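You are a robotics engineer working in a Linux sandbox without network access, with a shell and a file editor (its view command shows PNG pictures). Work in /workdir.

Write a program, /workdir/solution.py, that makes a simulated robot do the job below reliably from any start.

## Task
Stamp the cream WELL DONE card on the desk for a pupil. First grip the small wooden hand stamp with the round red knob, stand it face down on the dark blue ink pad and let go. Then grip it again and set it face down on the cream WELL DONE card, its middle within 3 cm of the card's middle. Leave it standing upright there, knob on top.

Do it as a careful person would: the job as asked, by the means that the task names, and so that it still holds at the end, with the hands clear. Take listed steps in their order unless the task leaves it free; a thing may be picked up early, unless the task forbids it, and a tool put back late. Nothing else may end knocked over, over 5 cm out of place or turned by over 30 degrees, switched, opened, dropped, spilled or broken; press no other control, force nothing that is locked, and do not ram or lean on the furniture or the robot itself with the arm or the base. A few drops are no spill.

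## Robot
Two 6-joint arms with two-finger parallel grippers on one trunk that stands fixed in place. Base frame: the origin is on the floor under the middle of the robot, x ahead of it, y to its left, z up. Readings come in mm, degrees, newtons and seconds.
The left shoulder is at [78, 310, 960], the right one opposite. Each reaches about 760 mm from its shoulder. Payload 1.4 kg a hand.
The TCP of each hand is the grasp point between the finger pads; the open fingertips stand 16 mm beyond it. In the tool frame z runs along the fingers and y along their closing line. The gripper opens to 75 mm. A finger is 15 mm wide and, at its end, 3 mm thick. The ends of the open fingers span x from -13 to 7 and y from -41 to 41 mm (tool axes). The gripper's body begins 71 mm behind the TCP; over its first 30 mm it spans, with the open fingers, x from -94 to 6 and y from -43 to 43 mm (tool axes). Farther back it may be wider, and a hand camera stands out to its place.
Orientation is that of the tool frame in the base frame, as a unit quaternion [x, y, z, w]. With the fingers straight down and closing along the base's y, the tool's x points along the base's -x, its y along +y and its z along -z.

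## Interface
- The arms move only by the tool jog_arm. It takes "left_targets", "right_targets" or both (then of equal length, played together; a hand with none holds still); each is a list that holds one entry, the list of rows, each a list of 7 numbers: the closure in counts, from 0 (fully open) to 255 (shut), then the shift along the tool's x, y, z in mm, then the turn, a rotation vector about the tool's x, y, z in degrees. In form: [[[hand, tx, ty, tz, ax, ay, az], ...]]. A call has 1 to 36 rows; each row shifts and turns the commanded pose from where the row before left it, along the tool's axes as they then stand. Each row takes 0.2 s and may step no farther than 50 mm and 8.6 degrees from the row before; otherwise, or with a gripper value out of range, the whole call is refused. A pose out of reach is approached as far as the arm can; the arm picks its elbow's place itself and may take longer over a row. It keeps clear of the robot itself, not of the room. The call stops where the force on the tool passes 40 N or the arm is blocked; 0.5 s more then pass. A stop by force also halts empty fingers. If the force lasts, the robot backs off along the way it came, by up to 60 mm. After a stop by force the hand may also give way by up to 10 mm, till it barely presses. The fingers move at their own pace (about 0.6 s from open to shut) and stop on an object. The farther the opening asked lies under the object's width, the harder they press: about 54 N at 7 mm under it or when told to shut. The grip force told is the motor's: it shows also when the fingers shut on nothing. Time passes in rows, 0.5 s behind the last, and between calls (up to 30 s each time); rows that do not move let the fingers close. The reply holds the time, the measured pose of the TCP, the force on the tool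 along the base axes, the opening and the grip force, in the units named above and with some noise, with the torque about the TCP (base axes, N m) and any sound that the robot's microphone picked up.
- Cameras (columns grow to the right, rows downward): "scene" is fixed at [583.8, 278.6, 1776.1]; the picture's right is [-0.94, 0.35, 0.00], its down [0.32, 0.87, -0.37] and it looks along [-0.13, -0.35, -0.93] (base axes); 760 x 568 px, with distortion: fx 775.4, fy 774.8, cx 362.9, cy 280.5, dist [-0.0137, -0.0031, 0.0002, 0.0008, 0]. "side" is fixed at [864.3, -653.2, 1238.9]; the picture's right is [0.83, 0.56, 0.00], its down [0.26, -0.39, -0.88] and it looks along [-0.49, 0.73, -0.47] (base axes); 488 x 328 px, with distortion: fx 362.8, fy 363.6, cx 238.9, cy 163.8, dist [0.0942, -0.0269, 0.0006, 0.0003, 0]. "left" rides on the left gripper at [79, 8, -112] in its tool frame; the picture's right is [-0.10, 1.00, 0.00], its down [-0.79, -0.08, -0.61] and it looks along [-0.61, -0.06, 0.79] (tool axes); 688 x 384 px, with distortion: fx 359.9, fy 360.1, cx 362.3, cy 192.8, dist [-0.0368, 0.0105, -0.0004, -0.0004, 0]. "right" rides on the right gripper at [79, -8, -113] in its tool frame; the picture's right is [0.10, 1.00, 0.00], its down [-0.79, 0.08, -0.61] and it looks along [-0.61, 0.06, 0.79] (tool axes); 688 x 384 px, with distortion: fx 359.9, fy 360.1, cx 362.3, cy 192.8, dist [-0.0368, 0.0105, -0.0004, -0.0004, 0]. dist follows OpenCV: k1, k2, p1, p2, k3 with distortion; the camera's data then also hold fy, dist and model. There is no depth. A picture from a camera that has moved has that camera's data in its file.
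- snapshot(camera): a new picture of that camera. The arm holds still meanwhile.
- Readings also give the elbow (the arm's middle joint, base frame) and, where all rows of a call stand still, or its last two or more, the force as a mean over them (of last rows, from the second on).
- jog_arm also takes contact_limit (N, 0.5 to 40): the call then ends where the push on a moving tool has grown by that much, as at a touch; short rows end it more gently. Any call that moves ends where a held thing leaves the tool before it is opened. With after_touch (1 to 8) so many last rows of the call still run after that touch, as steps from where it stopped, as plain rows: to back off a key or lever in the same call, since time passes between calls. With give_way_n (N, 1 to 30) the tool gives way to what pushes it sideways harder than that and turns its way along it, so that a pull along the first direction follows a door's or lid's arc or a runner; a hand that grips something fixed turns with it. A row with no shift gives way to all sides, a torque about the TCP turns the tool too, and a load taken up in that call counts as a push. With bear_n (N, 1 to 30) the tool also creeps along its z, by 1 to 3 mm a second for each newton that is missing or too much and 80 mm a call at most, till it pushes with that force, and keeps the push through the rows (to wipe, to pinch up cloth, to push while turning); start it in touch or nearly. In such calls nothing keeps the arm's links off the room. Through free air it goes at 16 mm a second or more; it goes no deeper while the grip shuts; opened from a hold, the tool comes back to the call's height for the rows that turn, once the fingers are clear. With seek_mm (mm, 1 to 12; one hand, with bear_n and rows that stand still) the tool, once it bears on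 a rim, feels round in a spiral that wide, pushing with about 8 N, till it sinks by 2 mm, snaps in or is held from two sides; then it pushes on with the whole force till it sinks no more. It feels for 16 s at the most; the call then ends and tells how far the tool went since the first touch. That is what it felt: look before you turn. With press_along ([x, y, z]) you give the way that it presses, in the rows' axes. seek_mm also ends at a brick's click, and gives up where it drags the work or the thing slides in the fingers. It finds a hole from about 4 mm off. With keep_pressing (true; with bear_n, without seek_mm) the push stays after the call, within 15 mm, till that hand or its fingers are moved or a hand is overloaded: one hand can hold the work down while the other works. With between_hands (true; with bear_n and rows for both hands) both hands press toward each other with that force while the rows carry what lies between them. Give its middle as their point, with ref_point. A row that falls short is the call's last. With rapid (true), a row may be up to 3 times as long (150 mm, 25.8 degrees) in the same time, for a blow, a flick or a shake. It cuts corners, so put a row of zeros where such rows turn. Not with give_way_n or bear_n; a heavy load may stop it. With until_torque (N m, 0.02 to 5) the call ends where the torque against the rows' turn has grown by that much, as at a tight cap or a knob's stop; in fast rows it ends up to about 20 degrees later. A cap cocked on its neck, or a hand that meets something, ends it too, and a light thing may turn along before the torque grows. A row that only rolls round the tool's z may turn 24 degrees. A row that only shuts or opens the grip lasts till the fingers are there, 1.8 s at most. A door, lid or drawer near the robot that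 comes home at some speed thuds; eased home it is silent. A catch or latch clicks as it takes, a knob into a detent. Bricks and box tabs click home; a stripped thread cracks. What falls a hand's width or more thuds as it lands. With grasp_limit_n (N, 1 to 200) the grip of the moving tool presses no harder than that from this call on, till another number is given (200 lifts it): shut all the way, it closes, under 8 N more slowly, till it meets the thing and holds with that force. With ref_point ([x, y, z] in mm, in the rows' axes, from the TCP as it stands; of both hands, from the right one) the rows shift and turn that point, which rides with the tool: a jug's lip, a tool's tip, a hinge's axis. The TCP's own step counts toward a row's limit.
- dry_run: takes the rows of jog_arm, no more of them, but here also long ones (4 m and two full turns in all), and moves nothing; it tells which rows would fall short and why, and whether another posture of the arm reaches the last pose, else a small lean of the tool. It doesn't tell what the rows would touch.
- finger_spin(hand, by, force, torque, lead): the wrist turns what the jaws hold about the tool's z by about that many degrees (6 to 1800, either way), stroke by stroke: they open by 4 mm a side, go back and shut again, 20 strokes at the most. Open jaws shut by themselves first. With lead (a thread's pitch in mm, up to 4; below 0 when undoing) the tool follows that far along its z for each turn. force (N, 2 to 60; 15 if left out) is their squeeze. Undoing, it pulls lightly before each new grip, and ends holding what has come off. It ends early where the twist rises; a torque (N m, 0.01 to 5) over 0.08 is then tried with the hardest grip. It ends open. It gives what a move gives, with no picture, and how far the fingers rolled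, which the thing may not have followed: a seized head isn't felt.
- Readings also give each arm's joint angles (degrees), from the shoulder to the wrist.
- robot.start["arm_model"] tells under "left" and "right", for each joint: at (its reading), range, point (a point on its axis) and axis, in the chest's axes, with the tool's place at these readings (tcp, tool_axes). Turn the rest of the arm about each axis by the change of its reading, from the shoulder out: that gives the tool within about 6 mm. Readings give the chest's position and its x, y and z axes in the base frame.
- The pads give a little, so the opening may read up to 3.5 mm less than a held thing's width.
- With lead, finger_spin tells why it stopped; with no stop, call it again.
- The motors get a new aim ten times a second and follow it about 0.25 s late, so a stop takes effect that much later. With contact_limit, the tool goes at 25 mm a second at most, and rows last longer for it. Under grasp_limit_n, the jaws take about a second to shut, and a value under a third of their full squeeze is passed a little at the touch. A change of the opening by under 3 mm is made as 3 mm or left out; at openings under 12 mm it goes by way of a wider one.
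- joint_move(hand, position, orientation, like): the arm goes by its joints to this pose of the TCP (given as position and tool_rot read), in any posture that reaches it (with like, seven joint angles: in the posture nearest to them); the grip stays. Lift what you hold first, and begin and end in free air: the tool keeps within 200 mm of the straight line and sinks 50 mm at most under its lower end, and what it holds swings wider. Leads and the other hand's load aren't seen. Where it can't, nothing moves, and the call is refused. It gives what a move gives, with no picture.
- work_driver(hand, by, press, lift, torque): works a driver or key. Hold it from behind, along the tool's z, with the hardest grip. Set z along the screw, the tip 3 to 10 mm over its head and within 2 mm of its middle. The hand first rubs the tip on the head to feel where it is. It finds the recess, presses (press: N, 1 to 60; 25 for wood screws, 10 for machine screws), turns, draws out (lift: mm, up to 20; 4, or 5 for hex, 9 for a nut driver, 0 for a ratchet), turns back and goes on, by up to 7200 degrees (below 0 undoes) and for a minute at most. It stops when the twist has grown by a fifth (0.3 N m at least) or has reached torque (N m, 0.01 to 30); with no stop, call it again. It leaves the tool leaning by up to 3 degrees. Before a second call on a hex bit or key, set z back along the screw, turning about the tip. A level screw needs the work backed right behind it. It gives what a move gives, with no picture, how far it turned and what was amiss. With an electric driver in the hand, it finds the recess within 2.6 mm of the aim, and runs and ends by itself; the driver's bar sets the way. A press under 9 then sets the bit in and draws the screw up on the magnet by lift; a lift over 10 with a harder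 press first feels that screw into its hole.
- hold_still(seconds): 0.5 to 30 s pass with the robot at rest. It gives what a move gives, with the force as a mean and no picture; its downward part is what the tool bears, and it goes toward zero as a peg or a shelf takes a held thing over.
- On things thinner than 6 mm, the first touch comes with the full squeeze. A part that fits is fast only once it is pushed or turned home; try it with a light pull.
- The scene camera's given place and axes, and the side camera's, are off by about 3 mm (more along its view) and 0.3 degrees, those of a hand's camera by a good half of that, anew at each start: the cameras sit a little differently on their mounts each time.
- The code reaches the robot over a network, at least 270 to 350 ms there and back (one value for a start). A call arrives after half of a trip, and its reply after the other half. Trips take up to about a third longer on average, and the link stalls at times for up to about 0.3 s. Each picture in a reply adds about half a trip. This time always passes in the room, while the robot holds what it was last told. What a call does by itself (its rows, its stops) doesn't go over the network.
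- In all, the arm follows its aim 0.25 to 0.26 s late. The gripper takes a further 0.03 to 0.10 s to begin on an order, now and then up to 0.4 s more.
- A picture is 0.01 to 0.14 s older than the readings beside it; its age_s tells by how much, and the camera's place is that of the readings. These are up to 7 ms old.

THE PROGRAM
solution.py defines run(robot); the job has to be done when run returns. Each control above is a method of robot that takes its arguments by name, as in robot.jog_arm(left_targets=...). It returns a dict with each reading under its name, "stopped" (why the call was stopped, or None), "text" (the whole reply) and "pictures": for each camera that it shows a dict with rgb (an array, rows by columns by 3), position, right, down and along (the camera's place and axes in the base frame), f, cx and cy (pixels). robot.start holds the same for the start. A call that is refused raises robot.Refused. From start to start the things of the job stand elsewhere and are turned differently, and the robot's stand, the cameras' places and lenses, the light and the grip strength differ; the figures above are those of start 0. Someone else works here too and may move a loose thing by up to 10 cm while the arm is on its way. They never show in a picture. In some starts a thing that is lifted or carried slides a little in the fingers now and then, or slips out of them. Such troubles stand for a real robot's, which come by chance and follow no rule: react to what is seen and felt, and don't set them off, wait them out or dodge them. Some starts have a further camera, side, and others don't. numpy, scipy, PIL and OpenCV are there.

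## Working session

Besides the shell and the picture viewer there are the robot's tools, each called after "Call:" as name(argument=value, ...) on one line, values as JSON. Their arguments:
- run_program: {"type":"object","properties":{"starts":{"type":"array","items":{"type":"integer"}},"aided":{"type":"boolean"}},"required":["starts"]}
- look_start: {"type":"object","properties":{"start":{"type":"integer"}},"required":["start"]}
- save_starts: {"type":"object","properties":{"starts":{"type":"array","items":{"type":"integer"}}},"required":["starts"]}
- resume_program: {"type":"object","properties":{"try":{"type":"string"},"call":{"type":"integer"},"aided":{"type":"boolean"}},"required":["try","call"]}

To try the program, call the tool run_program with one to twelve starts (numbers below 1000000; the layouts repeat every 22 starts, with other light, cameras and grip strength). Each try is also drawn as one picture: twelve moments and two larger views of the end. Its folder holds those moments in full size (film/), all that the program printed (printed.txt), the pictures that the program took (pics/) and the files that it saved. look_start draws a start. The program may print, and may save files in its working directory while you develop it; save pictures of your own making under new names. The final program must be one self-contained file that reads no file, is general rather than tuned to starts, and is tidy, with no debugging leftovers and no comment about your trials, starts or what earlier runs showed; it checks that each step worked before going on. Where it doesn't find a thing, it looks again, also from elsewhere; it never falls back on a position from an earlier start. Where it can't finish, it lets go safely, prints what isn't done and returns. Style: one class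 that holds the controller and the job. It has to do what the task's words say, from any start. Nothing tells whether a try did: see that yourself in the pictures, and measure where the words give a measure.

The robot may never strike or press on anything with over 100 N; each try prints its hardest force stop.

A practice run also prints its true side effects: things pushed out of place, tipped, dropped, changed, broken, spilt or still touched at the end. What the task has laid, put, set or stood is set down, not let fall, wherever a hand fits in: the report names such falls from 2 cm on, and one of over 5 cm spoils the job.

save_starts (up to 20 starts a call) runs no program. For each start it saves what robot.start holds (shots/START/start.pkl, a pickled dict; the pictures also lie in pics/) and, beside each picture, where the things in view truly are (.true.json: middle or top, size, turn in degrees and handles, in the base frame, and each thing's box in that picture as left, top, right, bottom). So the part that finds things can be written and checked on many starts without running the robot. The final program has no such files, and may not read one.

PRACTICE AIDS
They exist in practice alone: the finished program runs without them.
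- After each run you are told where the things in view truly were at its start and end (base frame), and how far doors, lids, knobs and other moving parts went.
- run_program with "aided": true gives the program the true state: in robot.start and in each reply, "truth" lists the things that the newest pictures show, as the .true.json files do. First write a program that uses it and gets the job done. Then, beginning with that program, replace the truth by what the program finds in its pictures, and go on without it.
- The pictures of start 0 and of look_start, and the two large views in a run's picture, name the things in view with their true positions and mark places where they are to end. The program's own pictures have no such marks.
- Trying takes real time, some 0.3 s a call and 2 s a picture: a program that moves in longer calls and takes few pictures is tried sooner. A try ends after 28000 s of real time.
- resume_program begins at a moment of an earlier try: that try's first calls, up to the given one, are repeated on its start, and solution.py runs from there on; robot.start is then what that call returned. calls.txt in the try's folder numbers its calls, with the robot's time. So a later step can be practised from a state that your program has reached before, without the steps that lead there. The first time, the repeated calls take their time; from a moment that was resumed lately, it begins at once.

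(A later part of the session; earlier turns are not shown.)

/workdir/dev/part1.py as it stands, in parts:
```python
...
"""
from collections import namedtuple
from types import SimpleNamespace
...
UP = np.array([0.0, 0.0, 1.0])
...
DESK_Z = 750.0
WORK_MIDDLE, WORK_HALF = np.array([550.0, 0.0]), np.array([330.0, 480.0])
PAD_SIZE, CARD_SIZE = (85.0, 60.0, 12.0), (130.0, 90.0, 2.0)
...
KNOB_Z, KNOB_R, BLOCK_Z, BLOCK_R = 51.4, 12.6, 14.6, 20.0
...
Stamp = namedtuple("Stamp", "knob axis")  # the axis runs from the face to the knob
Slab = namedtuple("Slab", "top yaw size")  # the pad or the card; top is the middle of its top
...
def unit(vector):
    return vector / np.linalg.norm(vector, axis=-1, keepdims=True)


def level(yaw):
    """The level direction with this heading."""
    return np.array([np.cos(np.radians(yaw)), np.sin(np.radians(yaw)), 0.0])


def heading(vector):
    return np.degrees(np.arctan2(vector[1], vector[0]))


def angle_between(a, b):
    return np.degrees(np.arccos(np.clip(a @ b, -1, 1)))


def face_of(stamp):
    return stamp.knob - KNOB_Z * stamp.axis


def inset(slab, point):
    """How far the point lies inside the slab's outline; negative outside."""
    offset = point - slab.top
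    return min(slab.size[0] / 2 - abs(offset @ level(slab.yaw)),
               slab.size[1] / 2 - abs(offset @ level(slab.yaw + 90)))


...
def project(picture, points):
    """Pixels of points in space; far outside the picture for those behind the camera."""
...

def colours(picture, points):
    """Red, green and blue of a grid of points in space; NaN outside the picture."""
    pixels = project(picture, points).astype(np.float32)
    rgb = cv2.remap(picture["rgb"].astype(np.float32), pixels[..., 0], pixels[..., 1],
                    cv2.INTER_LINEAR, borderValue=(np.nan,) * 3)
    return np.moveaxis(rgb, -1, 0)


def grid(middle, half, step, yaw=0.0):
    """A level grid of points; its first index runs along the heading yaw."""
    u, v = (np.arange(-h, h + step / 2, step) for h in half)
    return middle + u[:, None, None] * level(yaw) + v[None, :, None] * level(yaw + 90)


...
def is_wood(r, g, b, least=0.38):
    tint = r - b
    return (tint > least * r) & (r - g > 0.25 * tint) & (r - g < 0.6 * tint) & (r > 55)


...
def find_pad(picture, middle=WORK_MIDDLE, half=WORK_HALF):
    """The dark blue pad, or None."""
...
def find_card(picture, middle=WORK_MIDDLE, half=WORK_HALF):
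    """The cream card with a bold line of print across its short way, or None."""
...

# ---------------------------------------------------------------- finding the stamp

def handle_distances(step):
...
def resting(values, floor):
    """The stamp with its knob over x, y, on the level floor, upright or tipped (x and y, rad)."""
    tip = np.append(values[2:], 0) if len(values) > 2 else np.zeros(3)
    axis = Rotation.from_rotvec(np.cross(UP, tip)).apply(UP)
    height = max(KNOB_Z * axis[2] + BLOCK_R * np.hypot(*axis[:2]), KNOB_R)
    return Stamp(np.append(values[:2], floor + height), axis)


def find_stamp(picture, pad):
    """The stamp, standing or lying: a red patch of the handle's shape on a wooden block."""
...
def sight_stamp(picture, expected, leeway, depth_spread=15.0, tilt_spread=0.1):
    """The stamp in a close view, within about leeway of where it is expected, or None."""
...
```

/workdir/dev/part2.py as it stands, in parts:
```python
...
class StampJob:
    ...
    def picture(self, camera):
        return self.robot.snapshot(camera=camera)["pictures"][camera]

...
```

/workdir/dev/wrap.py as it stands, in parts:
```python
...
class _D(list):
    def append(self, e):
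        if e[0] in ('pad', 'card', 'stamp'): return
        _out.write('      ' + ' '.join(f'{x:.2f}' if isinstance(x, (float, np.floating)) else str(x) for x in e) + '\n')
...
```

```bash
cd /workdir/dev && cat > hb3.py <<'E'
import pickle,sys
DBG=[]
exec(open('/workdir/dev/part1.py').read())
np.set_printoptions(suppress=True,linewidth=200,precision=2)
def bare(picture, slab, stamp):
    points = grid(slab.top, np.array(slab.size[:2]) / 2 - 5, 3.0, slab.yaw)
    lines = unit(points - picture["position"])
    block = face_of(stamp) + BLOCK_Z / 2 * UP - picture["position"]
    passes = lines * block[2] / lines[..., 2:] - block
    r, g, b = colours(picture, points)
    shown = (np.linalg.norm(passes, axis=-1) > 38) & ~np.isnan(r)
    return is_wood(r, g, b)[shown].sum() / max(shown.sum(), 1), shown.mean()
R=[]
for name,pic,s,slab in pickle.load(open('hb.pkl','rb')):
    s,slab=Stamp(*s),Slab(*slab)
    R.append([*bare(pic,slab,s)]+[bare(pic,slab._replace(top=slab.top+d*level(a)),s)[0] for d in(10,40,80) for a in(0,90,180,270)]+[slab.size[0]])
R=np.array(R)
for k in(85,130):
    Q=R[R[:,-1]==k];print(k,'zero',Q[:,0],'\n shown',Q[:,1],'\n 10max',Q[:,2:6].max(1),'\n caught40',(Q[:,6:10]>.4).mean(0),'caught80',(Q[:,10:14]>.4).mean(0))
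E
python3 hb3.py; cd ..; python3 - <<'E'
import glob,re,numpy as np
D=[];J=[]
for d in sorted(glob.glob('runs/00[67]*')):
    sv=None;prev=None
    for l in open(d+'/trace.txt'):
        v=[np.array(x.split(),float) for x in re.findall(r'\[([-\d. ]+)\]',l)]
        if 'survey' in l: sv=v[0];prev=None
        if ' seen' in l and v:
            if prev is None: D.append(np.linalg.norm(v[0]-sv))
            else: J.append(np.linalg.norm(v[0]-prev))
            prev=v[0]
print(np.sort(D).round(),np.sort(J)[-15:].round())
E
```

```text
85 zero [0.02 0.   0.   0.   0.13 0.   0.04 0.   0.   0.   0.01 0.   0.03] 
 shown [0.37 0.47 0.39 0.38 0.42 0.41 0.42 0.5  0.3  0.33 0.25 0.29 0.73] 
 10max [0.14 0.2  0.13 0.18 0.31 0.1  0.17 0.06 0.2  0.22 0.11 0.17 0.15] 
 caught40 [0.69 0.69 0.23 0.92] caught80 [0.54 0.92 0.31 1.  ]
130 zero [0.07 0.   0.   0.02 0.11 0.01 0.07 0.02 0.01 0.   0.05 0.   0.  ] 
 shown [0.35 0.35 0.25 0.39 0.33 0.3  0.21 0.43 0.46 0.4  0.26 0.25 0.49] 
 10max [0.22 0.13 0.11 0.18 0.21 0.18 0.3  0.11 0.12 0.09 0.24 0.11 0.1 ] 
 caught40 [0.85 0.85 0.31 0.31] caught80 [0.92 1.   0.62 0.62]
[ 5.  5.  5.  6.  6.  6.  7.  8.  8.  8.  8.  8.  9. 10. 10. 12. 12. 13.
 13. 13. 15. 15. 15. 15. 16. 16. 17. 17. 18. 19. 20. 23. 24. 24.] [ 8.  8.  8.  8.  9.  9.  9.  9.  9.  9. 10. 10. 10. 10. 10.]
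```

```bash
cd /workdir && cp dev/part2.py dev/part2_v1.py && cp dev/part1.py dev/part1_v1.py && python3 - <<'E'
s=open('dev/part1.py').read()
s=s.replace("np.array([330.0, 480.0])","np.array([330.0, 440.0])")
s=s.replace('''def inset(slab, point):''','''def knob_height(axis):
    """How high the knob of a stamp with this axis is over what the stamp rests on."""
    return max(KNOB_Z * axis[2] + BLOCK_R * np.hypot(*axis[:2]), KNOB_R)


def level_distance(a, b):
    return np.linalg.norm((a - b)[..., :2], axis=-1)


def swing(yaw):
    return Rotation.from_euler("z", yaw, degrees=True)


def inset(slab, point):''')
s=s.replace('''    height = max(KNOB_Z * axis[2] + BLOCK_R * np.hypot(*axis[:2]), KNOB_R)
    return Stamp(np.append(values[:2], floor + height), axis)''','''    return Stamp(np.append(values[:2], floor + knob_height(axis)), axis)''')
s=s.replace('''def colours(picture, points):''','''def trued(picture, seen, known):
    """The picture with its camera turned so that the point seen falls on its known place."""
    turn = Rotation.align_vectors(known - picture["position"], seen - picture["position"])[0]
    return {**picture, **{axis: turn.apply(picture[axis]) for axis in ("right", "down", "along")}}


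def colours(picture, points):''')
s=s.replace('''# ---------------------------------------------------------------- finding the stamp
''','''def lies_under(picture, slab, stamp):
    """Whether the slab, and not the bare desk, shows under the held stamp in a close view."""
    points = grid(slab.top, np.array(slab.size[:2]) / 2 - 5, 3.0, slab.yaw)
    lines = points - picture["position"]
    block = face_of(stamp) + BLOCK_Z / 2 * stamp.axis - picture["position"]
    r, g, b = colours(picture, points)
    shown = (level_distance(lines * block[2] / lines[..., 2:], block) > 38) & ~np.isnan(r)
    return is_wood(r, g, b)[shown].sum() <= 0.4 * shown.sum()


# ---------------------------------------------------------------- finding the stamp
''')
s+='''

def find_things(picture, pad=None):
    """Those of the three things that show in a picture, by name."""
    things = {"pad": find_pad(picture), "card": find_card(picture)}
    things["stamp"] = find_stamp(picture, things["pad"] or pad)
    return {name: thing for name, thing in things.items() if thing}
'''
open('dev/part1.py','w').write(s)
E
cat > dev/part2.py <<'E'


# ---------------------------------------------------------------- the arms

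OPEN, SHUT = 55, 255
FULL_HOLD, TIP_HOLD = (-7.0, 0.0, -12.0), (-2.0, 0.0, 8.0)  # the knob's place in the tool frame
HAND_CORNERS = np.array([(-94, 43, -71), (-94, -43, -71), (100, 25, -110), (100, -25, -110)])
CLEARANCE = 32.0  # of the carried stamp over the desk
FRICTION_LAG = np.array([0.2, 0.85, 0.5, 0.38, 0.3, 0.28])  # of each joint behind its command

Pose = namedtuple("Pose", "position turn")
# A way to carry the stamp: the tool is turned as grip when it takes the knob, as end at the place.
Plan = namedtuple("Plan", "arm hold grip place end")


def build_arm(name, start):
    """An arm's model and the state of its control."""
    model, chest = start["arm_model"][name], np.array(start["chest position"])
    axes = np.array(start["chest axes"])
    real = [i for i, axis in enumerate(model["axis"]) if any(axis)]
    limits = np.array(model["range"])[real] + (4, -4)
    limits[2, 0] = 14  # the elbow stays bent
    return SimpleNamespace(
        name=name, real=real, limits=limits, at=np.array(model["at"])[real],
        points=np.array(model["point"])[real] @ axes + chest,
        axes=unit(np.array(model["axis"])[real] @ axes),
        tcp=np.array(model["tcp"]) @ axes + chest,
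        turn=Rotation.from_matrix((np.array(model["tool_axes"]) @ axes).T).as_matrix(),
        inward=1 if name == "right" else -1,
        aim=None, command=None, way=np.zeros(6), closure=OPEN, sight_bias=0.0, parked=False)


def forward(arm, joints):
    """The tool's pose at these joint angles, and each joint's place and axis."""
    turns = Rotation.from_rotvec(arm.axes * np.radians(joints - arm.at)[:, None]).as_matrix()
    turn, shift, points, axes = np.eye(3), np.zeros(3), [], []
    for point, axis, joint_turn in zip(arm.points, arm.axes, turns):
        points.append(turn @ point + shift)
        axes.append(turn @ axis)
        shift = shift + turn @ (point - joint_turn @ point)
        turn = turn @ joint_turn
    pose = Pose(turn @ arm.tcp + shift, Rotation.from_matrix(turn @ arm.turn))
    return pose, np.array(points), np.array(axes)


def inverse(arm, goal, seed):
    """The joint angles that come nearest to a pose, and whether they reach it."""
    joints = seed
    for _ in range(40):
        pose, points, axes = forward(arm, joints)
        error = np.append(goal.position - pose.position,
                          200 * (goal.turn * pose.turn.inv()).as_rotvec())
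        if np.linalg.norm(error) < 0.05:
            break
        slopes = np.hstack([np.cross(axes, pose.position - points), 200 * axes])
        step = np.degrees(np.linalg.solve(slopes @ slopes.T + 30 * np.eye(6), slopes @ error))
        joints = np.clip(joints + step * 20 / max(abs(step).max(), 20), *arm.limits.T)
    return joints, np.linalg.norm(error) < 1


def reaches(arm, pose):
    """Whether the arm reaches a pose, with the hand's body and camera above the desk."""
    lowest = pose.position[2] + pose.turn.apply(HAND_CORNERS)[:, 2].min()
    return lowest > DESK_Z + 4 and inverse(arm, pose, arm.at)[1]


def eased(seconds):
    """The share of a move that is done after each of its rows, starting and ending gently."""
    return (1 - np.cos(np.linspace(0, np.pi, int(seconds / 0.2) + 3)[1:])) / 2


def bearing(arm, point):
    """The heading from the shoulder to a point."""
    return heading(point - arm.points[0])


def tool_turn(yaw, lean, roll=0.0):
    """Fingers that point down and, by lean, toward the heading yaw; unrolled, they close level."""
    return Rotation.from_euler("ZXY", [yaw, roll, 180 - lean], degrees=True)


def holding(knob, turn, hold):
    """The tool's pose that brings its point hold to the place knob."""
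    return Pose(knob - turn.apply(hold), turn)


def shifted(pose, shift):
    return Pose(pose.position + shift, pose.turn)


def between(first, last, share):
    turn = (last.turn * first.turn.inv()).as_rotvec()
    return Pose(first.position + share * (last.position - first.position),
                Rotation.from_rotvec(share * turn) * first.turn)


def stood_off(pose, distance):
    """The pose drawn back and up, along a line on which the hand camera keeps the stamp in view."""
    view = pose.turn.apply((-0.6, 0, 0.8))
    return shifted(pose, distance * unit(np.append(-view[:2], max(-view[2], 0.4))))


def folded(arm, yaw):
    """The arm drawn in, high and clear of the desk."""
    place = arm.points[0] + 230 * level(yaw)
    return Pose(np.append(place[:2], DESK_Z + 245), tool_turn(yaw, 15))


def plan_upright(arms, stamp, place):
    """A plan for a standing stamp, with the least lean of the fingers that gives the reach."""
    knobs = stamp.knob, place + KNOB_Z * UP
    for spare, lean, arm in product((20, 0), range(35, 62, 2), arms):
        yaws = [bearing(arm, knob) for knob in knobs]
        poses = [holding(knob + spare * level(yaw), tool_turn(yaw, lean if spare else 61), FULL_HOLD)
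                 for knob, yaw in zip(knobs, yaws)]
        if all(reaches(arm, pose) for pose in poses):
            DBG.append(('plan', arm.name, lean, spare, place))
            return Plan(arm, FULL_HOLD, poses[0].turn, place, poses[1].turn)
    return None


def plan_lying(arm, stamp, place, tilt):
    """A plan that raises a lying stamp to this tilt or, with None, turns its face to the far side."""
    yaw, rise, skews, wanted = heading(stamp.axis), 0, (0, 25, -25, 45, -45), 180
    if tilt is not None:
        rise, skews, wanted = angle_between(stamp.axis, UP) - tilt, (0,), yaw
    raising = Rotation.from_rotvec(rise * level(yaw - 90), degrees=True)
    knob = place + knob_height(raising.apply(stamp.axis)) * UP
    for skew, roll, lean, side in product(skews, (0, 15, -15), (-30, 42, -20, 33), (0, 180)):
        first = holding(stamp.knob, tool_turn(yaw + side + skew, lean, roll), TIP_HOLD)
        spare = 15 * level(bearing(arm, stamp.knob))
        if not reaches(arm, shifted(first, spare)):
            continue
        for offset in sorted(range(-90, 91, 15), key=abs):
            last = holding(knob, swing(wanted + offset - yaw) * raising * first.turn, TIP_HOLD)
            if all(reaches(arm, shifted(between(first, last, share), spare))
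                   for share in (1, 0.5, 0.25, 0.75)):
                DBG.append(('plan lying', arm.name, tilt, skew, roll, lean, side, offset, place))
                return Plan(arm, TIP_HOLD, first.turn, place, last.turn)
    return None


# ---------------------------------------------------------------- the job

class StampJob:
    """Looks at the desk, does the step that is due, and looks again to check it."""

    def __init__(self, robot):
        self.robot = robot
        self.reading = robot.start
        self.arms = [build_arm(name, robot.start) for name in ("right", "left")]
        for arm in self.arms:
            self.take_measured(arm)
        self.target = "pad"  # where the stamp is to stand next
        self.doubts = 0  # how often the hand camera has disagreed with the fixed ones

    # ------------------------------------------------------------ readings

    def pose(self, arm):
        return Pose(np.array(self.reading[arm.name + "_position"], float),
                    Rotation.from_quat(self.reading[arm.name + "_tool_rot"]))

    def joints(self, arm):
        return np.array(self.reading[arm.name + "_joint angles"], float)[arm.real]

    def holds(self, arm):
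        return arm.closure == SHUT and 10 < self.reading[arm.name + "_finger_gap"] < 32

    def picture(self, camera):
        return self.robot.snapshot(camera=camera)["pictures"][camera]

    # ------------------------------------------------------------ moving

    def take_measured(self, arm):
        """Note that the arm's commanded pose is the measured one, as it is after a stop."""
        arm.aim = arm.command = self.pose(arm)
        arm.way = np.zeros(6)

    def jog(self, arm, poses):
        """Command these poses, one a row. Tells whether the arm ran through without a stop."""
        rows, last = [], arm.command
        for pose in poses:
            shift = last.turn.inv().apply(pose.position - last.position)
            turn = (last.turn.inv() * pose.turn).as_rotvec(degrees=True)
            parts = int(max(np.linalg.norm(shift) / 48, np.linalg.norm(turn) / 8)) + 1
            for part in range(parts):
                back = Rotation.from_rotvec(-turn * part / parts, degrees=True)
                rows.append([arm.closure, *(back.apply(shift) / parts).tolist(),
                             *(turn / parts).tolist()])
            last = pose
        for first in range(0, len(rows), 36):
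            self.reading = self.robot.jog_arm(**{arm.name + "_targets": [rows[first:first + 36]]})
            if self.reading["stopped"]:
                self.take_measured(arm)
                return False
        arm.command = last
        return True

    def follow(self, arm, path):
        """Run through joint angles, each joint's command leading by what its friction takes."""
        poses = []
        for before, joints in zip(path, path[1:]):
            arm.way = np.clip(arm.way + (joints - before) / 0.06, -1, 1)
            poses.append(forward(arm, joints + arm.way * FRICTION_LAG)[0])
        arm.aim, arm.parked = forward(arm, path[-1])[0], False
        return self.jog(arm, poses)

    def move(self, arm, goal, speed=90.0):
        """Go straight to a pose, easing in and out; speed is the mean, in mm a second.

        The aim shifts by what the measured position lacks, which makes up for the arm's sag.
        """
        shift = goal.position - self.pose(arm).position
        end = Pose(arm.aim.position + shift, goal.turn)
        length = max(np.linalg.norm(shift), 250 * (goal.turn * arm.aim.turn.inv()).magnitude())
        path = [inverse(arm, arm.aim, self.joints(arm))[0]]
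        for share in eased(length / speed):
            path.append(inverse(arm, between(arm.aim, end, share), path[-1])[0])
        ok = self.follow(arm, path)  # DBG
        DBG.append(('track', self.pose(arm).position - goal.position))
        return ok  # DBG
        return self.follow(arm, path)

    def nudge(self, arm, shift, speed=90.0):
        return self.move(arm, Pose(self.pose(arm).position + shift, arm.aim.turn), speed)

    def travel(self, arm, *goals):
        """Go through poses by the joints, with an empty hand."""
        path = [inverse(arm, arm.aim, self.joints(arm))[0]]
        for goal in goals:
            change = inverse(arm, goal, arm.at)[0] - path[-1]
            path.extend(path[-1] + eased(abs(change).max() / 30)[:, None] * change)
        return self.follow(arm, path)

    def set_fingers(self, arm, closure):
        arm.closure = closure
        self.jog(arm, [arm.command] * 2)

    def park(self, arm):
        """Draw the arm in along its own line, then swing it out of the cameras' view."""
        for attempt in range(3):
            if arm.parked:
                return
            if attempt:
                self.nudge(arm, 50 * UP)
            yaw = bearing(arm, self.pose(arm).position)
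            arm.parked = self.travel(arm, folded(arm, yaw), folded(arm, -8 * arm.inward))
        if not arm.parked:
            raise RuntimeError(f"something blocks the {arm.name} arm")

    # ------------------------------------------------------------ looking

    def view_past(self, arm):
        """A picture of the scene camera in which the arm is blanked out."""
        picture = self.picture("scene")
        pose, joints, _ = forward(arm, self.joints(arm))
        chain = np.vstack([joints, pose.position + pose.turn.apply([(-45, 0, -90), (0, 0, -50)])])
        rgb = picture["rgb"].astype(np.float32)
        for point in np.linspace(chain[:-1], chain[1:], 12).reshape(-1, 3):
            radius = 55 * picture["f"] / np.linalg.norm(point - picture["position"])
            centre = project(picture, point).astype(int).tolist()
            cv2.circle(rgb, centre, int(radius), (np.nan,) * 3, -1)
        return {**picture, "rgb": rgb}

    def views(self):
        """Pictures of the desk from ever more places, and for each whether a hand took it."""
        for arm in self.arms:
            self.park(arm)
        for camera in ("scene", "side", "scene"):
            if camera in self.robot.start["pictures"]:
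                yield self.picture(camera), False
        for arm in self.arms:
            for yaw in (25, 50):
                self.travel(arm, folded(arm, yaw * arm.inward))
                yield self.view_past(arm), False
                yield self.picture(arm.name), True
            self.park(arm)

    def survey(self):
        """The stamp and its target, and the third thing if it shows, by name."""
        found, wanted = {}, {"stamp", self.target}
        for picture, by_hand in self.views():
            seen = find_things(picture, found.get("pad"))
            if by_hand:  # a hand camera's aim is only roughly known, so a known thing sets it right
                known = min(seen.keys() & found.keys(), default=None)
                seen = find_things(trued(picture, seen[known][0], found[known][0])) if known else {}
            found = {**seen, **found}
            if wanted <= found.keys():
                DBG.append(('survey', found['stamp'].knob, angle_between(found['stamp'].axis, UP), heading(found['stamp'].axis), *[(found[k].top) for k in ('pad', 'card') if k in found]))
                return found
        raise RuntimeError(f"no camera shows the {' or the '.join(sorted(wanted - found.keys()))}")

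    def sight(self, arm, expected, leeway):
        """The stamp as the hand camera sees it, if it is within leeway of where it is expected."""
        seen = sight_stamp(self.picture(arm.name), expected, leeway)
        DBG.append(('seen', seen and seen.knob, seen and np.degrees(seen.axis[:2]), seen and self.in_tool(arm, seen.knob)))
        return seen if seen and np.linalg.norm(seen.knob - expected.knob) < leeway else None

    def in_tool(self, arm, point):
        position, turn = self.pose(arm)
        return turn.inv().apply(point - position)

    def bare_spot(self, arms, reach, *ends):
        """A bare spot in the middle of the desk, within reach of these arms and near these ends."""
        points = grid(np.append(WORK_MIDDLE, DESK_Z), WORK_HALF, 4.0)
        bare = cv2.medianBlur(is_wood(*colours(self.picture("scene"), points)).astype(np.uint8), 3)
        room = 4.0 * cv2.distanceTransform(bare, cv2.DIST_L2, 5)
        farthest = np.max([level_distance(points, arm.points[0]) for arm in arms], axis=0)
        cost = (sum(level_distance(points, end) for end in ends)
                + 4 * np.maximum(farthest - reach, 0) + 20 * np.maximum(70 - room, 0))
        cost[(room < 40) | np.any(abs(points[..., :2] - WORK_MIDDLE) > (75, 160), axis=-1)] = np.inf
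        best = np.unravel_index(cost.argmin(), cost.shape)
        if np.isinf(cost[best]):
            raise RuntimeError("there is no room on the desk to change the grip")
        return points[best]

    # ------------------------------------------------------------ handling the stamp

    def reach_for(self, plan, stamp):
        """Bring the open fingers round the knob. Gives the stamp as the hand sees it, or None."""
        arm, hold = plan.arm, plan.hold + np.array([0, plan.arm.sight_bias, 0])
        for other in self.arms:
            self.park(other)
        lookout = shifted(stood_off(holding(stamp.knob, plan.grip, hold), 90), 25 * UP)
        if not self.travel(arm, folded(arm, bearing(arm, stamp.knob)), lookout):
            return None
        stamp = self.sight(arm, stamp, min(32 + 12 * self.doubts, 70))
        if stamp is None:
            self.doubts += 1
            return None
        moved = self.move(arm, stood_off(holding(stamp.knob, plan.grip, hold), 35), 50)
        for look in range(7):
            stamp = moved and self.sight(arm, stamp, 20)
            if not stamp:
                break
            error = self.in_tool(arm, stamp.knob) - hold
            close = abs(error) < np.array([3.5, 1.2, 3.5]) + 0.5 * look
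            goal = holding(stamp.knob, plan.grip, hold)
            if close.all():
                return stamp
            if close[0] and close[2]:
                moved = self.nudge(arm, plan.grip.apply(error * (0, 1, 0)))
            else:  # friction spoils short steps to and fro, so each approach gets a run-up
                moved = ((look == 0 or self.move(arm, stood_off(goal, 25), 40))
                         and self.move(arm, goal, 40))
        self.back_off(arm)
        return None

    def back_off(self, arm):
        """Open the hand and take it away from the stamp."""
        for _ in range(3):
            if arm.closure == OPEN and self.reading[arm.name + "_finger_gap"] > 45:
                break
            self.set_fingers(arm, OPEN)
        self.move(arm, stood_off(Pose(self.pose(arm).position, arm.aim.turn), 90))

    def set_down(self, arm, goal):
        """Lower the stamp till what it stands on holds the hand up, which should be at goal."""
        lowest, lag = goal.position[2] - 30, 0.0
        goal = shifted(goal, -4 * UP)
        while self.move(arm, goal, 20):
            lag = max(lag + self.pose(arm).position[2] - goal.position[2], 0)
            DBG.append(('down', lag, self.pose(arm).position[2] - lowest - 30))
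            if lag > 5.5 or goal.position[2] < lowest:
                break
            goal = Pose(self.pose(arm).position - 4 * UP, goal.turn)
        self.jog(arm, [self.pose(arm)])  # takes the push off
        arm.aim, arm.way = arm.command, np.zeros(6)

    def carry(self, plan, stamp, slab=None):
        """Take the stamp up and set it down at the plan's place, or on the slab if that has moved.

        Tells whether it was set down there.
        """
        arm, origin, place = plan.arm, face_of(stamp), plan.place
        origin[2] = stamp.knob[2] - knob_height(stamp.axis)
        seen = self.reach_for(plan, stamp)
        if seen is None:
            return False
        drift, hold = seen.knob - stamp.knob, self.in_tool(arm, seen.knob)
        self.set_fingers(arm, SHUT)

        def for_arm(point):
            """A point as the arm's readings have it, which differ from the fixed cameras'."""
            return point + swing(bearing(arm, point) - bearing(arm, origin)).apply(drift)

        def over(spot, height):
            """The pose that holds the stamp at this height over a spot."""
            turn = plan.grip if spot is origin else (
                swing(bearing(arm, spot) - bearing(arm, plan.place)) * plan.end)
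            axis = (turn * plan.grip.inv()).apply(stamp.axis)
            knob = np.append(spot[:2] + KNOB_Z * axis[:2], height + knob_height(axis))
            return holding(for_arm(knob), turn, hold)

        stops = [origin, place]
        if slab and level_distance(origin, place) > 130:
            stops.insert(1, place + 100 * unit(origin - place))
        while stops and self.holds(arm):
            spot = stops.pop(0)
            goal = over(spot, DESK_Z + CLEARANCE)
            if not self.move(arm, goal):
                stops = [] if spot is origin else [origin]
                continue
            picture, (position, turn) = self.picture(arm.name), self.pose(arm)
            held = Stamp(position + turn.apply(hold), (turn * plan.grip.inv()).apply(seen.axis))
            held = sight_stamp(picture, held, 20, 1.0, 0.04) or held
            hold = self.in_tool(arm, held.knob)
            DBG.append(('inhand', hold, np.degrees(held.axis[:2])))
            arm.sight_bias = np.clip(hold[1], -5, 5)
            if slab:
                find = find_pad if slab.size == PAD_SIZE else find_card
                now = find(self.view_past(arm), place[:2], (200, 200))
                DBG.append(('slab', now and now.top))
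                if now and 8 < level_distance(now.top, place) < 120:
                    slab, place, stops = now, now.top, [now.top]
                    if not reaches(arm, over(place, place[2])):
                        stops = [origin]
                elif spot is place and self.doubts < 3 and not lies_under(
                        picture, slab._replace(top=for_arm(place)), held):
                    DBG.append(('NOT UNDER',))
                    self.doubts += 1
                    stops = [origin]
        if self.holds(arm):
            self.set_down(arm, over(spot, spot[2]))
        arrived = self.holds(arm) and spot is place
        self.back_off(arm)
        return arrived

    def bring(self, stamp, slab):
        """Stand the stamp on the slab or, if no arm reaches both, where the other arm takes over."""
        plan = plan_upright(self.arms, stamp, slab.top)
        if plan:
            return self.carry(plan, stamp, slab)
        plan = plan_upright(self.arms, stamp, self.bare_spot(self.arms, 610, stamp.knob, slab.top))
        if plan is None or level_distance(plan.place, stamp.knob) < 20:
            raise RuntimeError(f"the stamp or the {self.target} is out of reach")
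        self.carry(plan, stamp)
        return False

    def stand_up(self, stamp):
        """Stand a fallen stamp on its face, or else lay it so that this can be done next."""
        places = [(arm, self.bare_spot([arm], 480, stamp.knob)) for arm in self.arms]
        for tilt, (arm, place) in product((8, 20, None), places):
            plan = plan_lying(arm, stamp, place, tilt)
            if plan:
                self.carry(plan, stamp)
                return
        raise RuntimeError("the stamp has fallen over where no hand can take it")

    # ------------------------------------------------------------ the steps

    def work(self):
        """Stand the stamp on the pad, then on the card, till a fresh look shows it there."""
        for self.target in ("pad", "card"):
            placings = 0
            for _ in range(9):
                things = self.survey()
                stamp, slab = things["stamp"], things[self.target]
                tilt, miss = angle_between(stamp.axis, UP), level_distance(stamp.knob, slab.top)
                if placings and tilt < 10 and miss < min(12 + 5 * placings, 25):
                    break
                if tilt > 45:
                    self.stand_up(stamp)
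                    placings = 0
                else:
                    placings = placings + 1 if self.bring(stamp, slab) else 0
            else:
                raise RuntimeError(f"the stamp would not come to stand on the {self.target}")

    def let_go(self):
        """Set down what a hand still holds, and draw the arms in."""
        for arm in self.arms:
            with suppress(self.robot.Refused, RuntimeError):
                if self.holds(arm):
                    self.set_down(arm, shifted(self.pose(arm), (PAD_SIZE[2] - CLEARANCE) * UP))
                if not arm.parked:
                    self.back_off(arm)
                self.park(arm)

    def run(self):
        try:
            self.work()
            print("Done: the stamp was inked and stands upright on the card.")
        except (self.robot.Refused, RuntimeError) as trouble:
            self.let_go()
            undone = "inking the stamp and " * (self.target == "pad") + "standing it on the card"
            print(f"Not done: {undone}, because {trouble}.")


def run(robot):
    StampJob(robot).run()
E
sed -i 's/^from collections import namedtuple/from collections import namedtuple\nfrom contextlib import suppress\nfrom itertools import product/' dev/part1.py
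cd dev && cat > ly.py <<'E'
import pickle,sys,time
DBG=[]
exec(open('/workdir/dev/part1.py').read()+open('/workdir/dev/part2.py').read())
from multiprocessing import Pool
st=pickle.load(open('/workdir/shots/0/start.pkl','rb'));arms=[build_arm(h,st) for h in('right','left')]
def one(p):
    o=[];t=time.time()
    for yaw in range(0,360,30):
        s=resting(np.append(p,1.65*level(yaw)[:2]),750.);r='--'
        for tilt,(arm,place) in product((8,20,None),zip(arms,(np.array([490.,-60,750]),np.array([490.,80,750])))):
            if plan_lying(arm,s,place,tilt): r=f'{arm.name[0]}{tilt or "T"}'+'s'*bool(DBG[-1][3])+'r'*bool(DBG[-1][4]);break
        o.append(r.ljust(5))
    return f'{p} {s.knob[2]-750:.0f} '+' '.join(o)+f' {(time.time()-t)/12:.1f}s'
print('\n'.join(Pool(2).map(one,[(420,-50),(480,-200),(520,0),(560,-150),(600,0),(620,-200),(650,-100),(600,150)])))
E
OMP_NUM_THREADS=1 python3 ly.py
```

```text
(420, -50) 16 rT    l8r   l8    r8r   r8    r8    r8    r8r   r8    r8    r8    r8    0.2s
(480, -200) 16 rT    rT    r8r   r8    r8    r8    r8    r8r   r8    r8    r8    r8r   0.2s
(520, 0) 16 rT    rT    l8r   l8    r8r   r8    r8    r8r   r8    r8    r8r   rT    0.3s
(560, -150) 16 rT    rT    rT    r8r   r8    r8    r8    r8r   r8    r8    r8r   rT    0.3s
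(600, 0) 16 rT    rT    rT    l8r   l8    r8r   r8    r8r   r8    r8r   rTsr  rTr   0.4s
(620, -200) 16 rT    rT    rT    rTr   r8r   r8    r8    r8r   r8    r8r   rTr   rT    0.4s
(650, -100) 16 rT    rT    rTr   rTsr  rTsr  r8r   r8    r8r   r8r   rTsr  rTsr  rTr   0.6s
(600, 150) 16 lT    lT    lTr   l8r   l8    l8    l8    l8    l8r   lTr   lT    lT    0.9s
```

```bash
cd /workdir && cat > dev/scen.py <<'E'


# ======== development scenarios
_work = StampJob.work
def _scenario(self):
    key = int(round(self.robot.start['pictures']['scene']['position'][0] * 10))
    sc = _SCEN.get(key, '').split(':'); k = sc[0]
    if k == 'tip':
        t = self.survey(); s = t['stamp']
        if len(sc) > 2:
            p = np.array([float(sc[2]), float(sc[3]), 750.]); self.carry(plan_upright(self.arms, s, p), s); s = self.survey()['stamp']
        plan = plan_upright(self.arms, s, face_of(s)); arm = plan.arm
        self.reach_for(plan, s); b = bearing(arm, s.knob); a = float(sc[1])
        if a == 0:
            self.nudge(arm, -55 * level(b) + 22 * UP); self.set_fingers(arm, 215); self.nudge(arm, 75 * level(b), 50)
        else:
            self.nudge(arm, 18 * UP); self.nudge(arm, 70 * level(b + a) + 5 * UP, 50)
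        self.nudge(arm, 40 * UP); self.back_off(arm); DBG.append(('SCENARIO SET',))
    if k == 'edge':
        t = self.survey(); s, pad = t['stamp'], t['pad']; a = float(sc[1])
        p = pad.top + float(sc[2]) * level(pad.yaw + a)
        self.carry(plan_upright(self.arms, s, p), s); DBG.append(('SCENARIO SET',))
    if k == 'moved':
        real = self.survey; todo = ['stamp', 'pad', 'card']; rng = np.random.default_rng(key)
        def survey():
            t = real()
            n = todo[0] if todo else None
            if n == 'card' and self.target != 'card': n = None
            if n:
                todo.pop(0); d = float(sc[1]) * level(rng.uniform(60, 150) if n != 'stamp' else rng.uniform(0, 360)); DBG.append(('FAKE', n, d))
                t[n] = t[n]._replace(**{t[n]._fields[0]: t[n][0] + d})
            return t
        self.survey = survey
    if k == 'lean':
        global plan_upright
        old = plan_upright
        def plan_upright(arms, stamp, place):
            p = old(arms, stamp, place)
            return p and p._replace(grip=tool_turn(bearing(p.arm, stamp.knob), float(sc[1])), end=tool_turn(bearing(p.arm, place), float(sc[1])))
    if k == 'blind':
        global find_things
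        oldf = find_things
        def find_things(picture, pad=None):
            t = oldf(picture, pad)
            if any(np.allclose(picture['position'], self.robot.start['pictures'][c]['position']) for c in ('scene', 'side')): t.pop(sc[1], None)
            return t
    _work(self)
StampJob.work = _scenario
E
cat > dev/build.py <<'E'
import sys,pickle
S={}
for a in sys.argv[1:]:
    n,sc=a.split('=');S[int(round(pickle.load(open(f'/workdir/shots/{n}/start.pkl','rb'))['pictures']['scene']['position'][0]*10))]=sc
r=lambda f:open('/workdir/dev/'+f).read()
open('/workdir/solution.py','w').write(r('part1.py')+r('part2.py')+r('wrap.py')+f'\n_SCEN={S}\n'+r('scen.py'))
E
python3 dev/build.py 14=tip:90 16=tip:0 18=moved:80 20=lean:61 21=edge:90:34; python3 - <<'E'
import json
for s in range(14,22):
    print(s,[(t['centre'][:2],t['yaw']) for n in('marking stamp','ink pad','award card') for t in json.load(open(f'/workdir/shots/{s}/pics/000_scene.true.json'))['things'] if t['name']==n])
E
```

```text
14 [([515.0, 167.0], -118.0), ([500.0, -72.0], 25.0), ([633.0, -2.0], -2.0)]
15 [([676.0, 99.0], -118.0), ([604.0, -176.0], 103.0), ([503.0, -19.0], 72.0)]
16 [([652.0, -51.0], 80.0), ([638.0, -287.0], 164.0), ([435.0, -84.0], 54.0)]
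17 [([709.0, 188.0], 100.0), ([640.0, -72.0], 50.0), ([571.0, 106.0], -43.0)]
18 [([466.0, -7.0], -160.0), ([620.0, -254.0], -92.0), ([601.0, 46.0], 123.0)]
19 [([616.0, 171.0], 141.0), ([609.0, -92.0], -161.0), ([545.0, 52.0], -161.0)]
20 [([485.0, 215.0], 178.0), ([589.0, -27.0], -114.0), ([405.0, -11.0], 122.0)]
21 [([545.0, 220.0], 27.0), ([469.0, -144.0], -63.0), ([452.0, 0.0], -153.0)]
```

```bash
cd /workdir && python3 dev/build.py 14=tip:0 20=tip:-90 18=moved:80 16=lean:61 21=edge:90:34
```

```text
(no output)
```

Call:
run_program(starts=[14,16,18,20,21], aided=true)

```text
start 14: the program crashed; ended at 0 s after 0 calls; force stops 0; side effects: none; picture: runs/011_start14/film.png
truly, at the start (base frame, mm): marking stamp middle [515.0, 167.0, 782.0], turned -118.0 degrees; ink pad middle [500.0, -72.0, 756.0], turned 25.0 degrees; award card middle [633.0, -2.0, 751.0], turned -2.0 degrees; specimen slide middle [415.0, 540.0, 751.0], turned -87.0 degrees; specimen slide middle [465.0, 540.0, 751.0], turned -86.0 degrees; specimen slide middle [515.0, 540.0, 751.0], turned -87.0 degrees; teaching clock minute hand middle [516.0, -380.0, 899.0], turned to -0.0 degrees (shut 0.0, open 360.0); teaching clock hour hand middle [522.0, -380.0, 887.0], turned to 0.0 degrees (shut 0.0, open 360.0); rechargeable battery middle [535.0, 390.0, 757.0], turned -2.0 degrees; recipe card in a pouch middle [430.0, 710.0, 751.0], turned -90.0 degrees; rechargeable battery middle [535.0, 358.0, 757.0], turned -5.0 degrees; teaching clock middle [535.0, -380.0, 857.0], turned -90.0 degrees; rechargeable battery middle [535.0, 326.0, 757.0], turned -3.0 degrees; rechargeable battery middle [535.0, 294.0, 757.0], turned -2.0 degrees; rock drawer middle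 [549.0, -80.0, 645.0], slid to 0.0 (shut 0.0, open 336.0); microscope lamp switch middle [630.0, 485.0, 784.0], turned to 0.0 degrees (shut 0.0, open 24.0)
truly, at the end (base frame, mm): marking stamp middle [515.0, 167.0, 782.0], turned -118.0 degrees; ink pad middle [500.0, -72.0, 756.0], turned 25.0 degrees; award card middle [633.0, -2.0, 751.0], turned -2.0 degrees; specimen slide middle [415.0, 540.0, 751.0], turned -87.0 degrees; specimen slide middle [465.0, 540.0, 751.0], turned -86.0 degrees; specimen slide middle [515.0, 540.0, 751.0], turned -87.0 degrees; teaching clock minute hand middle [516.0, -380.0, 899.0], turned to -0.0 degrees (shut 0.0, open 360.0); teaching clock hour hand middle [522.0, -380.0, 887.0], turned to 0.0 degrees (shut 0.0, open 360.0); rechargeable battery middle [535.0, 390.0, 757.0], turned -2.0 degrees; recipe card in a pouch middle [430.0, 710.0, 751.0], turned -90.0 degrees; rechargeable battery middle [535.0, 358.0, 757.0], turned -5.0 degrees; teaching clock middle [535.0, -380.0, 857.0], turned -90.0 degrees; rechargeable battery middle [535.0, 326.0, 757.0], turned -3.0 degrees; rechargeable battery middle [535.0, 294.0, 757.0], turned -2.0 degrees; rock drawer middle [549.0, -80.0, 645.0], slid to 0.0 (shut 0.0, open 336.0); microscope lamp switch middle [630.0, 485.0, 784.0], turned to 0.0 degrees (shut 0.0, open 24.0)
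truly, parts that move: teaching clock minute hand turns from 0 (shut) to 360 (open) degrees: -0 at the start, -0 to -0 on the way, -0 at the end; teaching clock hour hand turns from 0 (shut) to 360 (open) degrees: 0 at the start, 0 to 0 on the way, 0 at the end; rock drawer slides from 0 (shut) to 336 (open) mm: 0 at the start, 0 to 0 on the way, 0 at the end; microscope lamp switch turns from 0 (shut) to 24 (open) degrees: 0 at the start, 0 to 0 on the way, 0 at the end
Traceback (most recent call last):
  File "solution.py", line 939
    global plan_upright
    ^^^^^^^^^^^^^^^^^^^
SyntaxError: name 'plan_upright' is used prior to global declaration

start 16: the program crashed; ended at 0 s after 0 calls; force stops 0; side effects: none; picture: runs/011_start16/film.png
truly, at the start (base frame, mm): marking stamp middle [652.0, -51.0, 782.0], turned 80.0 degrees; ink pad middle [638.0, -287.0, 756.0], turned 164.0 degrees; award card middle [435.0, -84.0, 751.0], turned 54.0 degrees; specimen slide middle [415.0, 440.0, 751.0], turned -87.0 degrees; specimen slide middle [465.0, 440.0, 751.0], turned -86.0 degrees; specimen slide middle [515.0, 440.0, 751.0], turned -87.0 degrees; recipe card in a pouch middle [430.0, 610.0, 751.0], turned -90.0 degrees; teaching clock minute hand middle [516.0, -480.0, 899.0], turned to -0.0 degrees (shut 0.0, open 360.0); rechargeable battery middle [535.0, 290.0, 757.0], turned -2.0 degrees; teaching clock hour hand middle [522.0, -480.0, 887.0], turned to 0.0 degrees (shut 0.0, open 360.0); rechargeable battery middle [535.0, 258.0, 757.0], turned -5.0 degrees; rechargeable battery middle [535.0, 226.0, 757.0], turned -3.0 degrees; teaching clock middle [535.0, -480.0, 857.0], turned -90.0 degrees; recipe card in a pouch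 middle [535.0, 610.0, 751.0], turned -90.0 degrees; microscope lamp switch middle [630.0, 385.0, 784.0], turned to 0.0 degrees (shut 0.0, open 24.0); rechargeable battery middle [535.0, 194.0, 757.0], turned -2.0 degrees
truly, at the end (base frame, mm): marking stamp middle [652.0, -51.0, 782.0], turned 80.0 degrees; ink pad middle [638.0, -287.0, 756.0], turned 164.0 degrees; award card middle [435.0, -84.0, 751.0], turned 54.0 degrees; specimen slide middle [415.0, 440.0, 751.0], turned -87.0 degrees; specimen slide middle [465.0, 440.0, 751.0], turned -86.0 degrees; specimen slide middle [515.0, 440.0, 751.0], turned -87.0 degrees; recipe card in a pouch middle [430.0, 610.0, 751.0], turned -90.0 degrees; teaching clock minute hand middle [516.0, -480.0, 899.0], turned to -0.0 degrees (shut 0.0, open 360.0); rechargeable battery middle [535.0, 290.0, 757.0], turned -2.0 degrees; teaching clock hour hand middle [522.0, -480.0, 887.0], turned to 0.0 degrees (shut 0.0, open 360.0); rechargeable battery middle [535.0, 258.0, 757.0], turned -5.0 degrees; rechargeable battery middle [535.0, 226.0, 757.0], turned -3.0 degrees; teaching clock middle [535.0, -480.0, 857.0], turned -90.0 degrees; recipe card in a pouch middle [535.0, 610.0, 751.0], turned -90.0 degrees; microscope lamp switch middle [630.0, 385.0, 784.0], turned to 0.0 degrees (shut 0.0, open 24.0); rechargeable battery middle [535.0, 194.0, 757.0], turned -2.0 degrees
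truly, parts that move: teaching clock minute hand turns from 0 (shut) to 360 (open) degrees: -0 at the start, -0 to -0 on the way, -0 at the end; teaching clock hour hand turns from 0 (shut) to 360 (open) degrees: 0 at the start, 0 to 0 on the way, 0 at the end; microscope lamp switch turns from 0 (shut) to 24 (open) degrees: 0 at the start, 0 to 0 on the way, 0 at the end
Traceback (most recent call last):
  File "solution.py", line 939
    global plan_upright
    ^^^^^^^^^^^^^^^^^^^
SyntaxError: name 'plan_upright' is used prior to global declaration

start 18: the program crashed; ended at 0 s after 0 calls; force stops 0; side effects: none; picture: runs/011_start18/film.png
truly, at the start (base frame, mm): marking stamp middle [466.0, -7.0, 782.0], turned -160.0 degrees; ink pad middle [620.0, -254.0, 756.0], turned -92.0 degrees; award card middle [601.0, 46.0, 751.0], turned 123.0 degrees; rechargeable battery middle [535.0, 194.0, 757.0], turned -2.0 degrees; rechargeable battery middle [535.0, 226.0, 757.0], turned -3.0 degrees; rechargeable battery middle [535.0, 258.0, 757.0], turned -5.0 degrees; rechargeable battery middle [535.0, 290.0, 757.0], turned -2.0 degrees; specimen slide middle [415.0, 440.0, 751.0], turned -87.0 degrees; second charger spring contact middle [659.0, 207.0, 772.0], slid to -0.0 (shut 0.0, open 5.0); teaching clock minute hand middle [516.0, -480.0, 899.0], turned to -0.0 degrees (shut 0.0, open 360.0); rock drawer middle [549.0, -180.0, 645.0], slid to 0.0 (shut 0.0, open 336.0); specimen slide middle [465.0, 440.0, 751.0], turned -86.0 degrees; teaching clock hour hand middle [522.0, -480.0, 887.0], turned to 0.0 degrees (shut 0.0, open 360.0); first charger spring contact middle [659.0, 253.0, 772.0], slid to -0.0 (shut 0.0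, open 5.0); specimen slide middle [515.0, 440.0, 751.0], turned -87.0 degrees; teaching clock middle [535.0, -480.0, 857.0], turned -90.0 degrees
truly, at the end (base frame, mm): marking stamp middle [466.0, -7.0, 782.0], turned -160.0 degrees; ink pad middle [620.0, -254.0, 756.0], turned -92.0 degrees; award card middle [601.0, 46.0, 751.0], turned 123.0 degrees; rechargeable battery middle [535.0, 194.0, 757.0], turned -2.0 degrees; rechargeable battery middle [535.0, 226.0, 757.0], turned -3.0 degrees; rechargeable battery middle [535.0, 258.0, 757.0], turned -5.0 degrees; rechargeable battery middle [535.0, 290.0, 757.0], turned -2.0 degrees; specimen slide middle [415.0, 440.0, 751.0], turned -87.0 degrees; second charger spring contact middle [659.0, 207.0, 772.0], slid to -0.0 (shut 0.0, open 5.0); teaching clock minute hand middle [516.0, -480.0, 899.0], turned to -0.0 degrees (shut 0.0, open 360.0); rock drawer middle [549.0, -180.0, 645.0], slid to 0.0 (shut 0.0, open 336.0); specimen slide middle [465.0, 440.0, 751.0], turned -86.0 degrees; teaching clock hour hand middle [522.0, -480.0, 887.0], turned to 0.0 degrees (shut 0.0, open 360.0); first charger spring contact middle [659.0, 253.0, 772.0], slid to -0.0 (shut 0.0, open 5.0); specimen slide middle [515.0, 440.0, 751.0], turned -87.0 degrees; teaching clock middle [535.0, -480.0, 857.0], turned -90.0 degrees
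truly, parts that move: second charger spring contact slides from 0 (shut) to 5 (open) mm: -0 at the start, -0 to -0 on the way, -0 at the end; teaching clock minute hand turns from 0 (shut) to 360 (open) degrees: -0 at the start, -0 to -0 on the way, -0 at the end; rock drawer slides from 0 (shut) to 336 (open) mm: 0 at the start, 0 to 0 on the way, 0 at the end; teaching clock hour hand turns from 0 (shut) to 360 (open) degrees: 0 at the start, 0 to 0 on the way, 0 at the end; first charger spring contact slides from 0 (shut) to 5 (open) mm: -0 at the start, -0 to -0 on the way, -0 at the end
Traceback (most recent call last):
  File "solution.py", line 939
    global plan_upright
    ^^^^^^^^^^^^^^^^^^^
SyntaxError: name 'plan_upright' is used prior to global declaration

start 20: the program crashed; ended at 0 s after 0 calls; force stops 0; side effects: none; picture: runs/011_start20/film.png
truly, at the start (base frame, mm): marking stamp middle [485.0, 215.0, 782.0], turned 178.0 degrees; ink pad middle [589.0, -27.0, 756.0], turned -114.0 degrees; award card middle [405.0, -11.0, 751.0], turned 122.0 degrees; specimen slide middle [365.0, 540.0, 751.0], turned -87.0 degrees; specimen slide middle [415.0, 540.0, 751.0], turned -86.0 degrees; specimen slide middle [465.0, 540.0, 751.0], turned -87.0 degrees; rechargeable battery middle [485.0, 390.0, 757.0], turned -2.0 degrees; recipe card in a pouch middle [380.0, 710.0, 751.0], turned -90.0 degrees; rechargeable battery middle [485.0, 358.0, 757.0], turned -5.0 degrees; rechargeable battery middle [485.0, 326.0, 757.0], turned -3.0 degrees; teaching clock minute hand middle [466.0, -380.0, 899.0], turned to -0.0 degrees (shut 0.0, open 360.0); rechargeable battery middle [485.0, 294.0, 757.0], turned -2.0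 degrees; teaching clock hour hand middle [472.0, -380.0, 887.0], turned to 0.0 degrees (shut 0.0, open 360.0); microscope lamp switch middle [580.0, 485.0, 784.0], turned to 0.0 degrees (shut 0.0, open 24.0); recipe card in a pouch middle [485.0, 710.0, 751.0], turned -90.0 degrees; teaching clock middle [485.0, -380.0, 857.0], turned -90.0 degrees
truly, at the end (base frame, mm): marking stamp middle [485.0, 215.0, 782.0], turned 178.0 degrees; ink pad middle [589.0, -27.0, 756.0], turned -114.0 degrees; award card middle [405.0, -11.0, 751.0], turned 122.0 degrees; specimen slide middle [365.0, 540.0, 751.0], turned -87.0 degrees; specimen slide middle [415.0, 540.0, 751.0], turned -86.0 degrees; specimen slide middle [465.0, 540.0, 751.0], turned -87.0 degrees; rechargeable battery middle [485.0, 390.0, 757.0], turned -2.0 degrees; recipe card in a pouch middle [380.0, 710.0, 751.0], turned -90.0 degrees; rechargeable battery middle [485.0, 358.0, 757.0], turned -5.0 degrees; rechargeable battery middle [485.0, 326.0, 757.0], turned -3.0 degrees; teaching clock minute hand middle [466.0, -380.0, 899.0], turned to -0.0 degrees (shut 0.0, open 360.0); rechargeable battery middle [485.0, 294.0, 757.0], turned -2.0 degrees; teaching clock hour hand middle [472.0, -380.0, 887.0], turned to 0.0 degrees (shut 0.0, open 360.0); microscope lamp switch middle [580.0, 485.0, 784.0], turned to 0.0 degrees (shut 0.0, open 24.0); recipe card in a pouch middle [485.0, 710.0, 751.0], turned -90.0 degrees; teaching clock middle [485.0, -380.0, 857.0], turned -90.0 degrees
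truly, parts that move: teaching clock minute hand turns from 0 (shut) to 360 (open) degrees: -0 at the start, -0 to -0 on the way, -0 at the end; teaching clock hour hand turns from 0 (shut) to 360 (open) degrees: 0 at the start, 0 to 0 on the way, 0 at the end; microscope lamp switch turns from 0 (shut) to 24 (open) degrees: 0 at the start, 0 to 0 on the way, 0 at the end
Traceback (most recent call last):
  File "solution.py", line 939
    global plan_upright
    ^^^^^^^^^^^^^^^^^^^
SyntaxError: name 'plan_upright' is used prior to global declaration

start 21: the program crashed; ended at 0 s after 0 calls; force stops 0; side effects: none; picture: runs/011_start21/film.png
truly, at the start (base frame, mm): marking stamp middle [545.0, 220.0, 782.0], turned 27.0 degrees; ink pad middle [469.0, -144.0, 756.0], turned -63.0 degrees; award card middle [452.0, 0.0, 751.0], turned -153.0 degrees; specimen slide middle [365.0, 540.0, 751.0], turned -87.0 degrees; teaching clock minute hand middle [466.0, -380.0, 899.0], turned to -0.0 degrees (shut 0.0, open 360.0); specimen slide middle [415.0, 540.0, 751.0], turned -86.0 degrees; teaching clock hour hand middle [472.0, -380.0, 887.0], turned to 0.0 degrees (shut 0.0, open 360.0); specimen slide middle [465.0, 540.0, 751.0], turned -87.0 degrees; teaching clock middle [485.0, -380.0, 857.0], turned -90.0 degrees; rechargeable battery middle [485.0, 390.0, 757.0], turned -2.0 degrees; rechargeable battery middle [485.0, 358.0, 757.0], turned -5.0 degrees; rechargeable battery middle [485.0, 326.0, 757.0], turned -3.0 degrees; recipe card in a pouch middle [380.0, 710.0, 751.0], turned -90.0 degrees; rock drawer middle [499.0, -80.0, 645.0], slid to 0.0 (shut 0.0, open 336.0); rechargeable battery middle [485.0, 294.0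, 757.0], turned -2.0 degrees; microscope lamp switch middle [580.0, 485.0, 784.0], turned to 0.0 degrees (shut 0.0, open 24.0)
truly, at the end (base frame, mm): marking stamp middle [545.0, 220.0, 782.0], turned 27.0 degrees; ink pad middle [469.0, -144.0, 756.0], turned -63.0 degrees; award card middle [452.0, 0.0, 751.0], turned -153.0 degrees; specimen slide middle [365.0, 540.0, 751.0], turned -87.0 degrees; teaching clock minute hand middle [466.0, -380.0, 899.0], turned to -0.0 degrees (shut 0.0, open 360.0); specimen slide middle [415.0, 540.0, 751.0], turned -86.0 degrees; teaching clock hour hand middle [472.0, -380.0, 887.0], turned to 0.0 degrees (shut 0.0, open 360.0); specimen slide middle [465.0, 540.0, 751.0], turned -87.0 degrees; teaching clock middle [485.0, -380.0, 857.0], turned -90.0 degrees; rechargeable battery middle [485.0, 390.0, 757.0], turned -2.0 degrees; rechargeable battery middle [485.0, 358.0, 757.0], turned -5.0 degrees; rechargeable battery middle [485.0, 326.0, 757.0], turned -3.0 degrees; recipe card in a pouch middle [380.0, 710.0, 751.0], turned -90.0 degrees; rock drawer middle [499.0, -80.0, 645.0], slid to 0.0 (shut 0.0, open 336.0); rechargeable battery middle [485.0, 294.0, 757.0], turned -2.0 degrees; microscope lamp switch middle [580.0, 485.0, 784.0], turned to 0.0 degrees (shut 0.0, open 24.0)
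truly, parts that move: teaching clock minute hand turns from 0 (shut) to 360 (open) degrees: -0 at the start, -0 to -0 on the way, -0 at the end; teaching clock hour hand turns from 0 (shut) to 360 (open) degrees: 0 at the start, 0 to 0 on the way, 0 at the end; rock drawer slides from 0 (shut) to 336 (open) mm: 0 at the start, 0 to 0 on the way, 0 at the end; microscope lamp switch turns from 0 (shut) to 24 (open) degrees: 0 at the start, 0 to 0 on the way, 0 at the end
Traceback (most recent call last):
  File "solution.py", line 939
    global plan_upright
    ^^^^^^^^^^^^^^^^^^^
SyntaxError: name 'plan_upright' is used prior to global declaration
```

```bash
cd /workdir && python3 dev/rep.py 008
```

```text
(no output)
```

```bash
cd /workdir && sed -i '/^        global /d; s/^def _scenario(self):/def _scenario(self):\n    global plan_upright, find_things/' dev/scen.py && echo "import runpy;runpy.run_path('/workdir/solution.py');print('built')" >> dev/build.py && python3 dev/build.py 14=tip:0 20=tip:-90 18=moved:80 16=lean:61 21=edge:90:34; python3 -m pyflakes solution.py 2>&1 | head -5
```

```text
built
python3.13: No module named pyflakes
```

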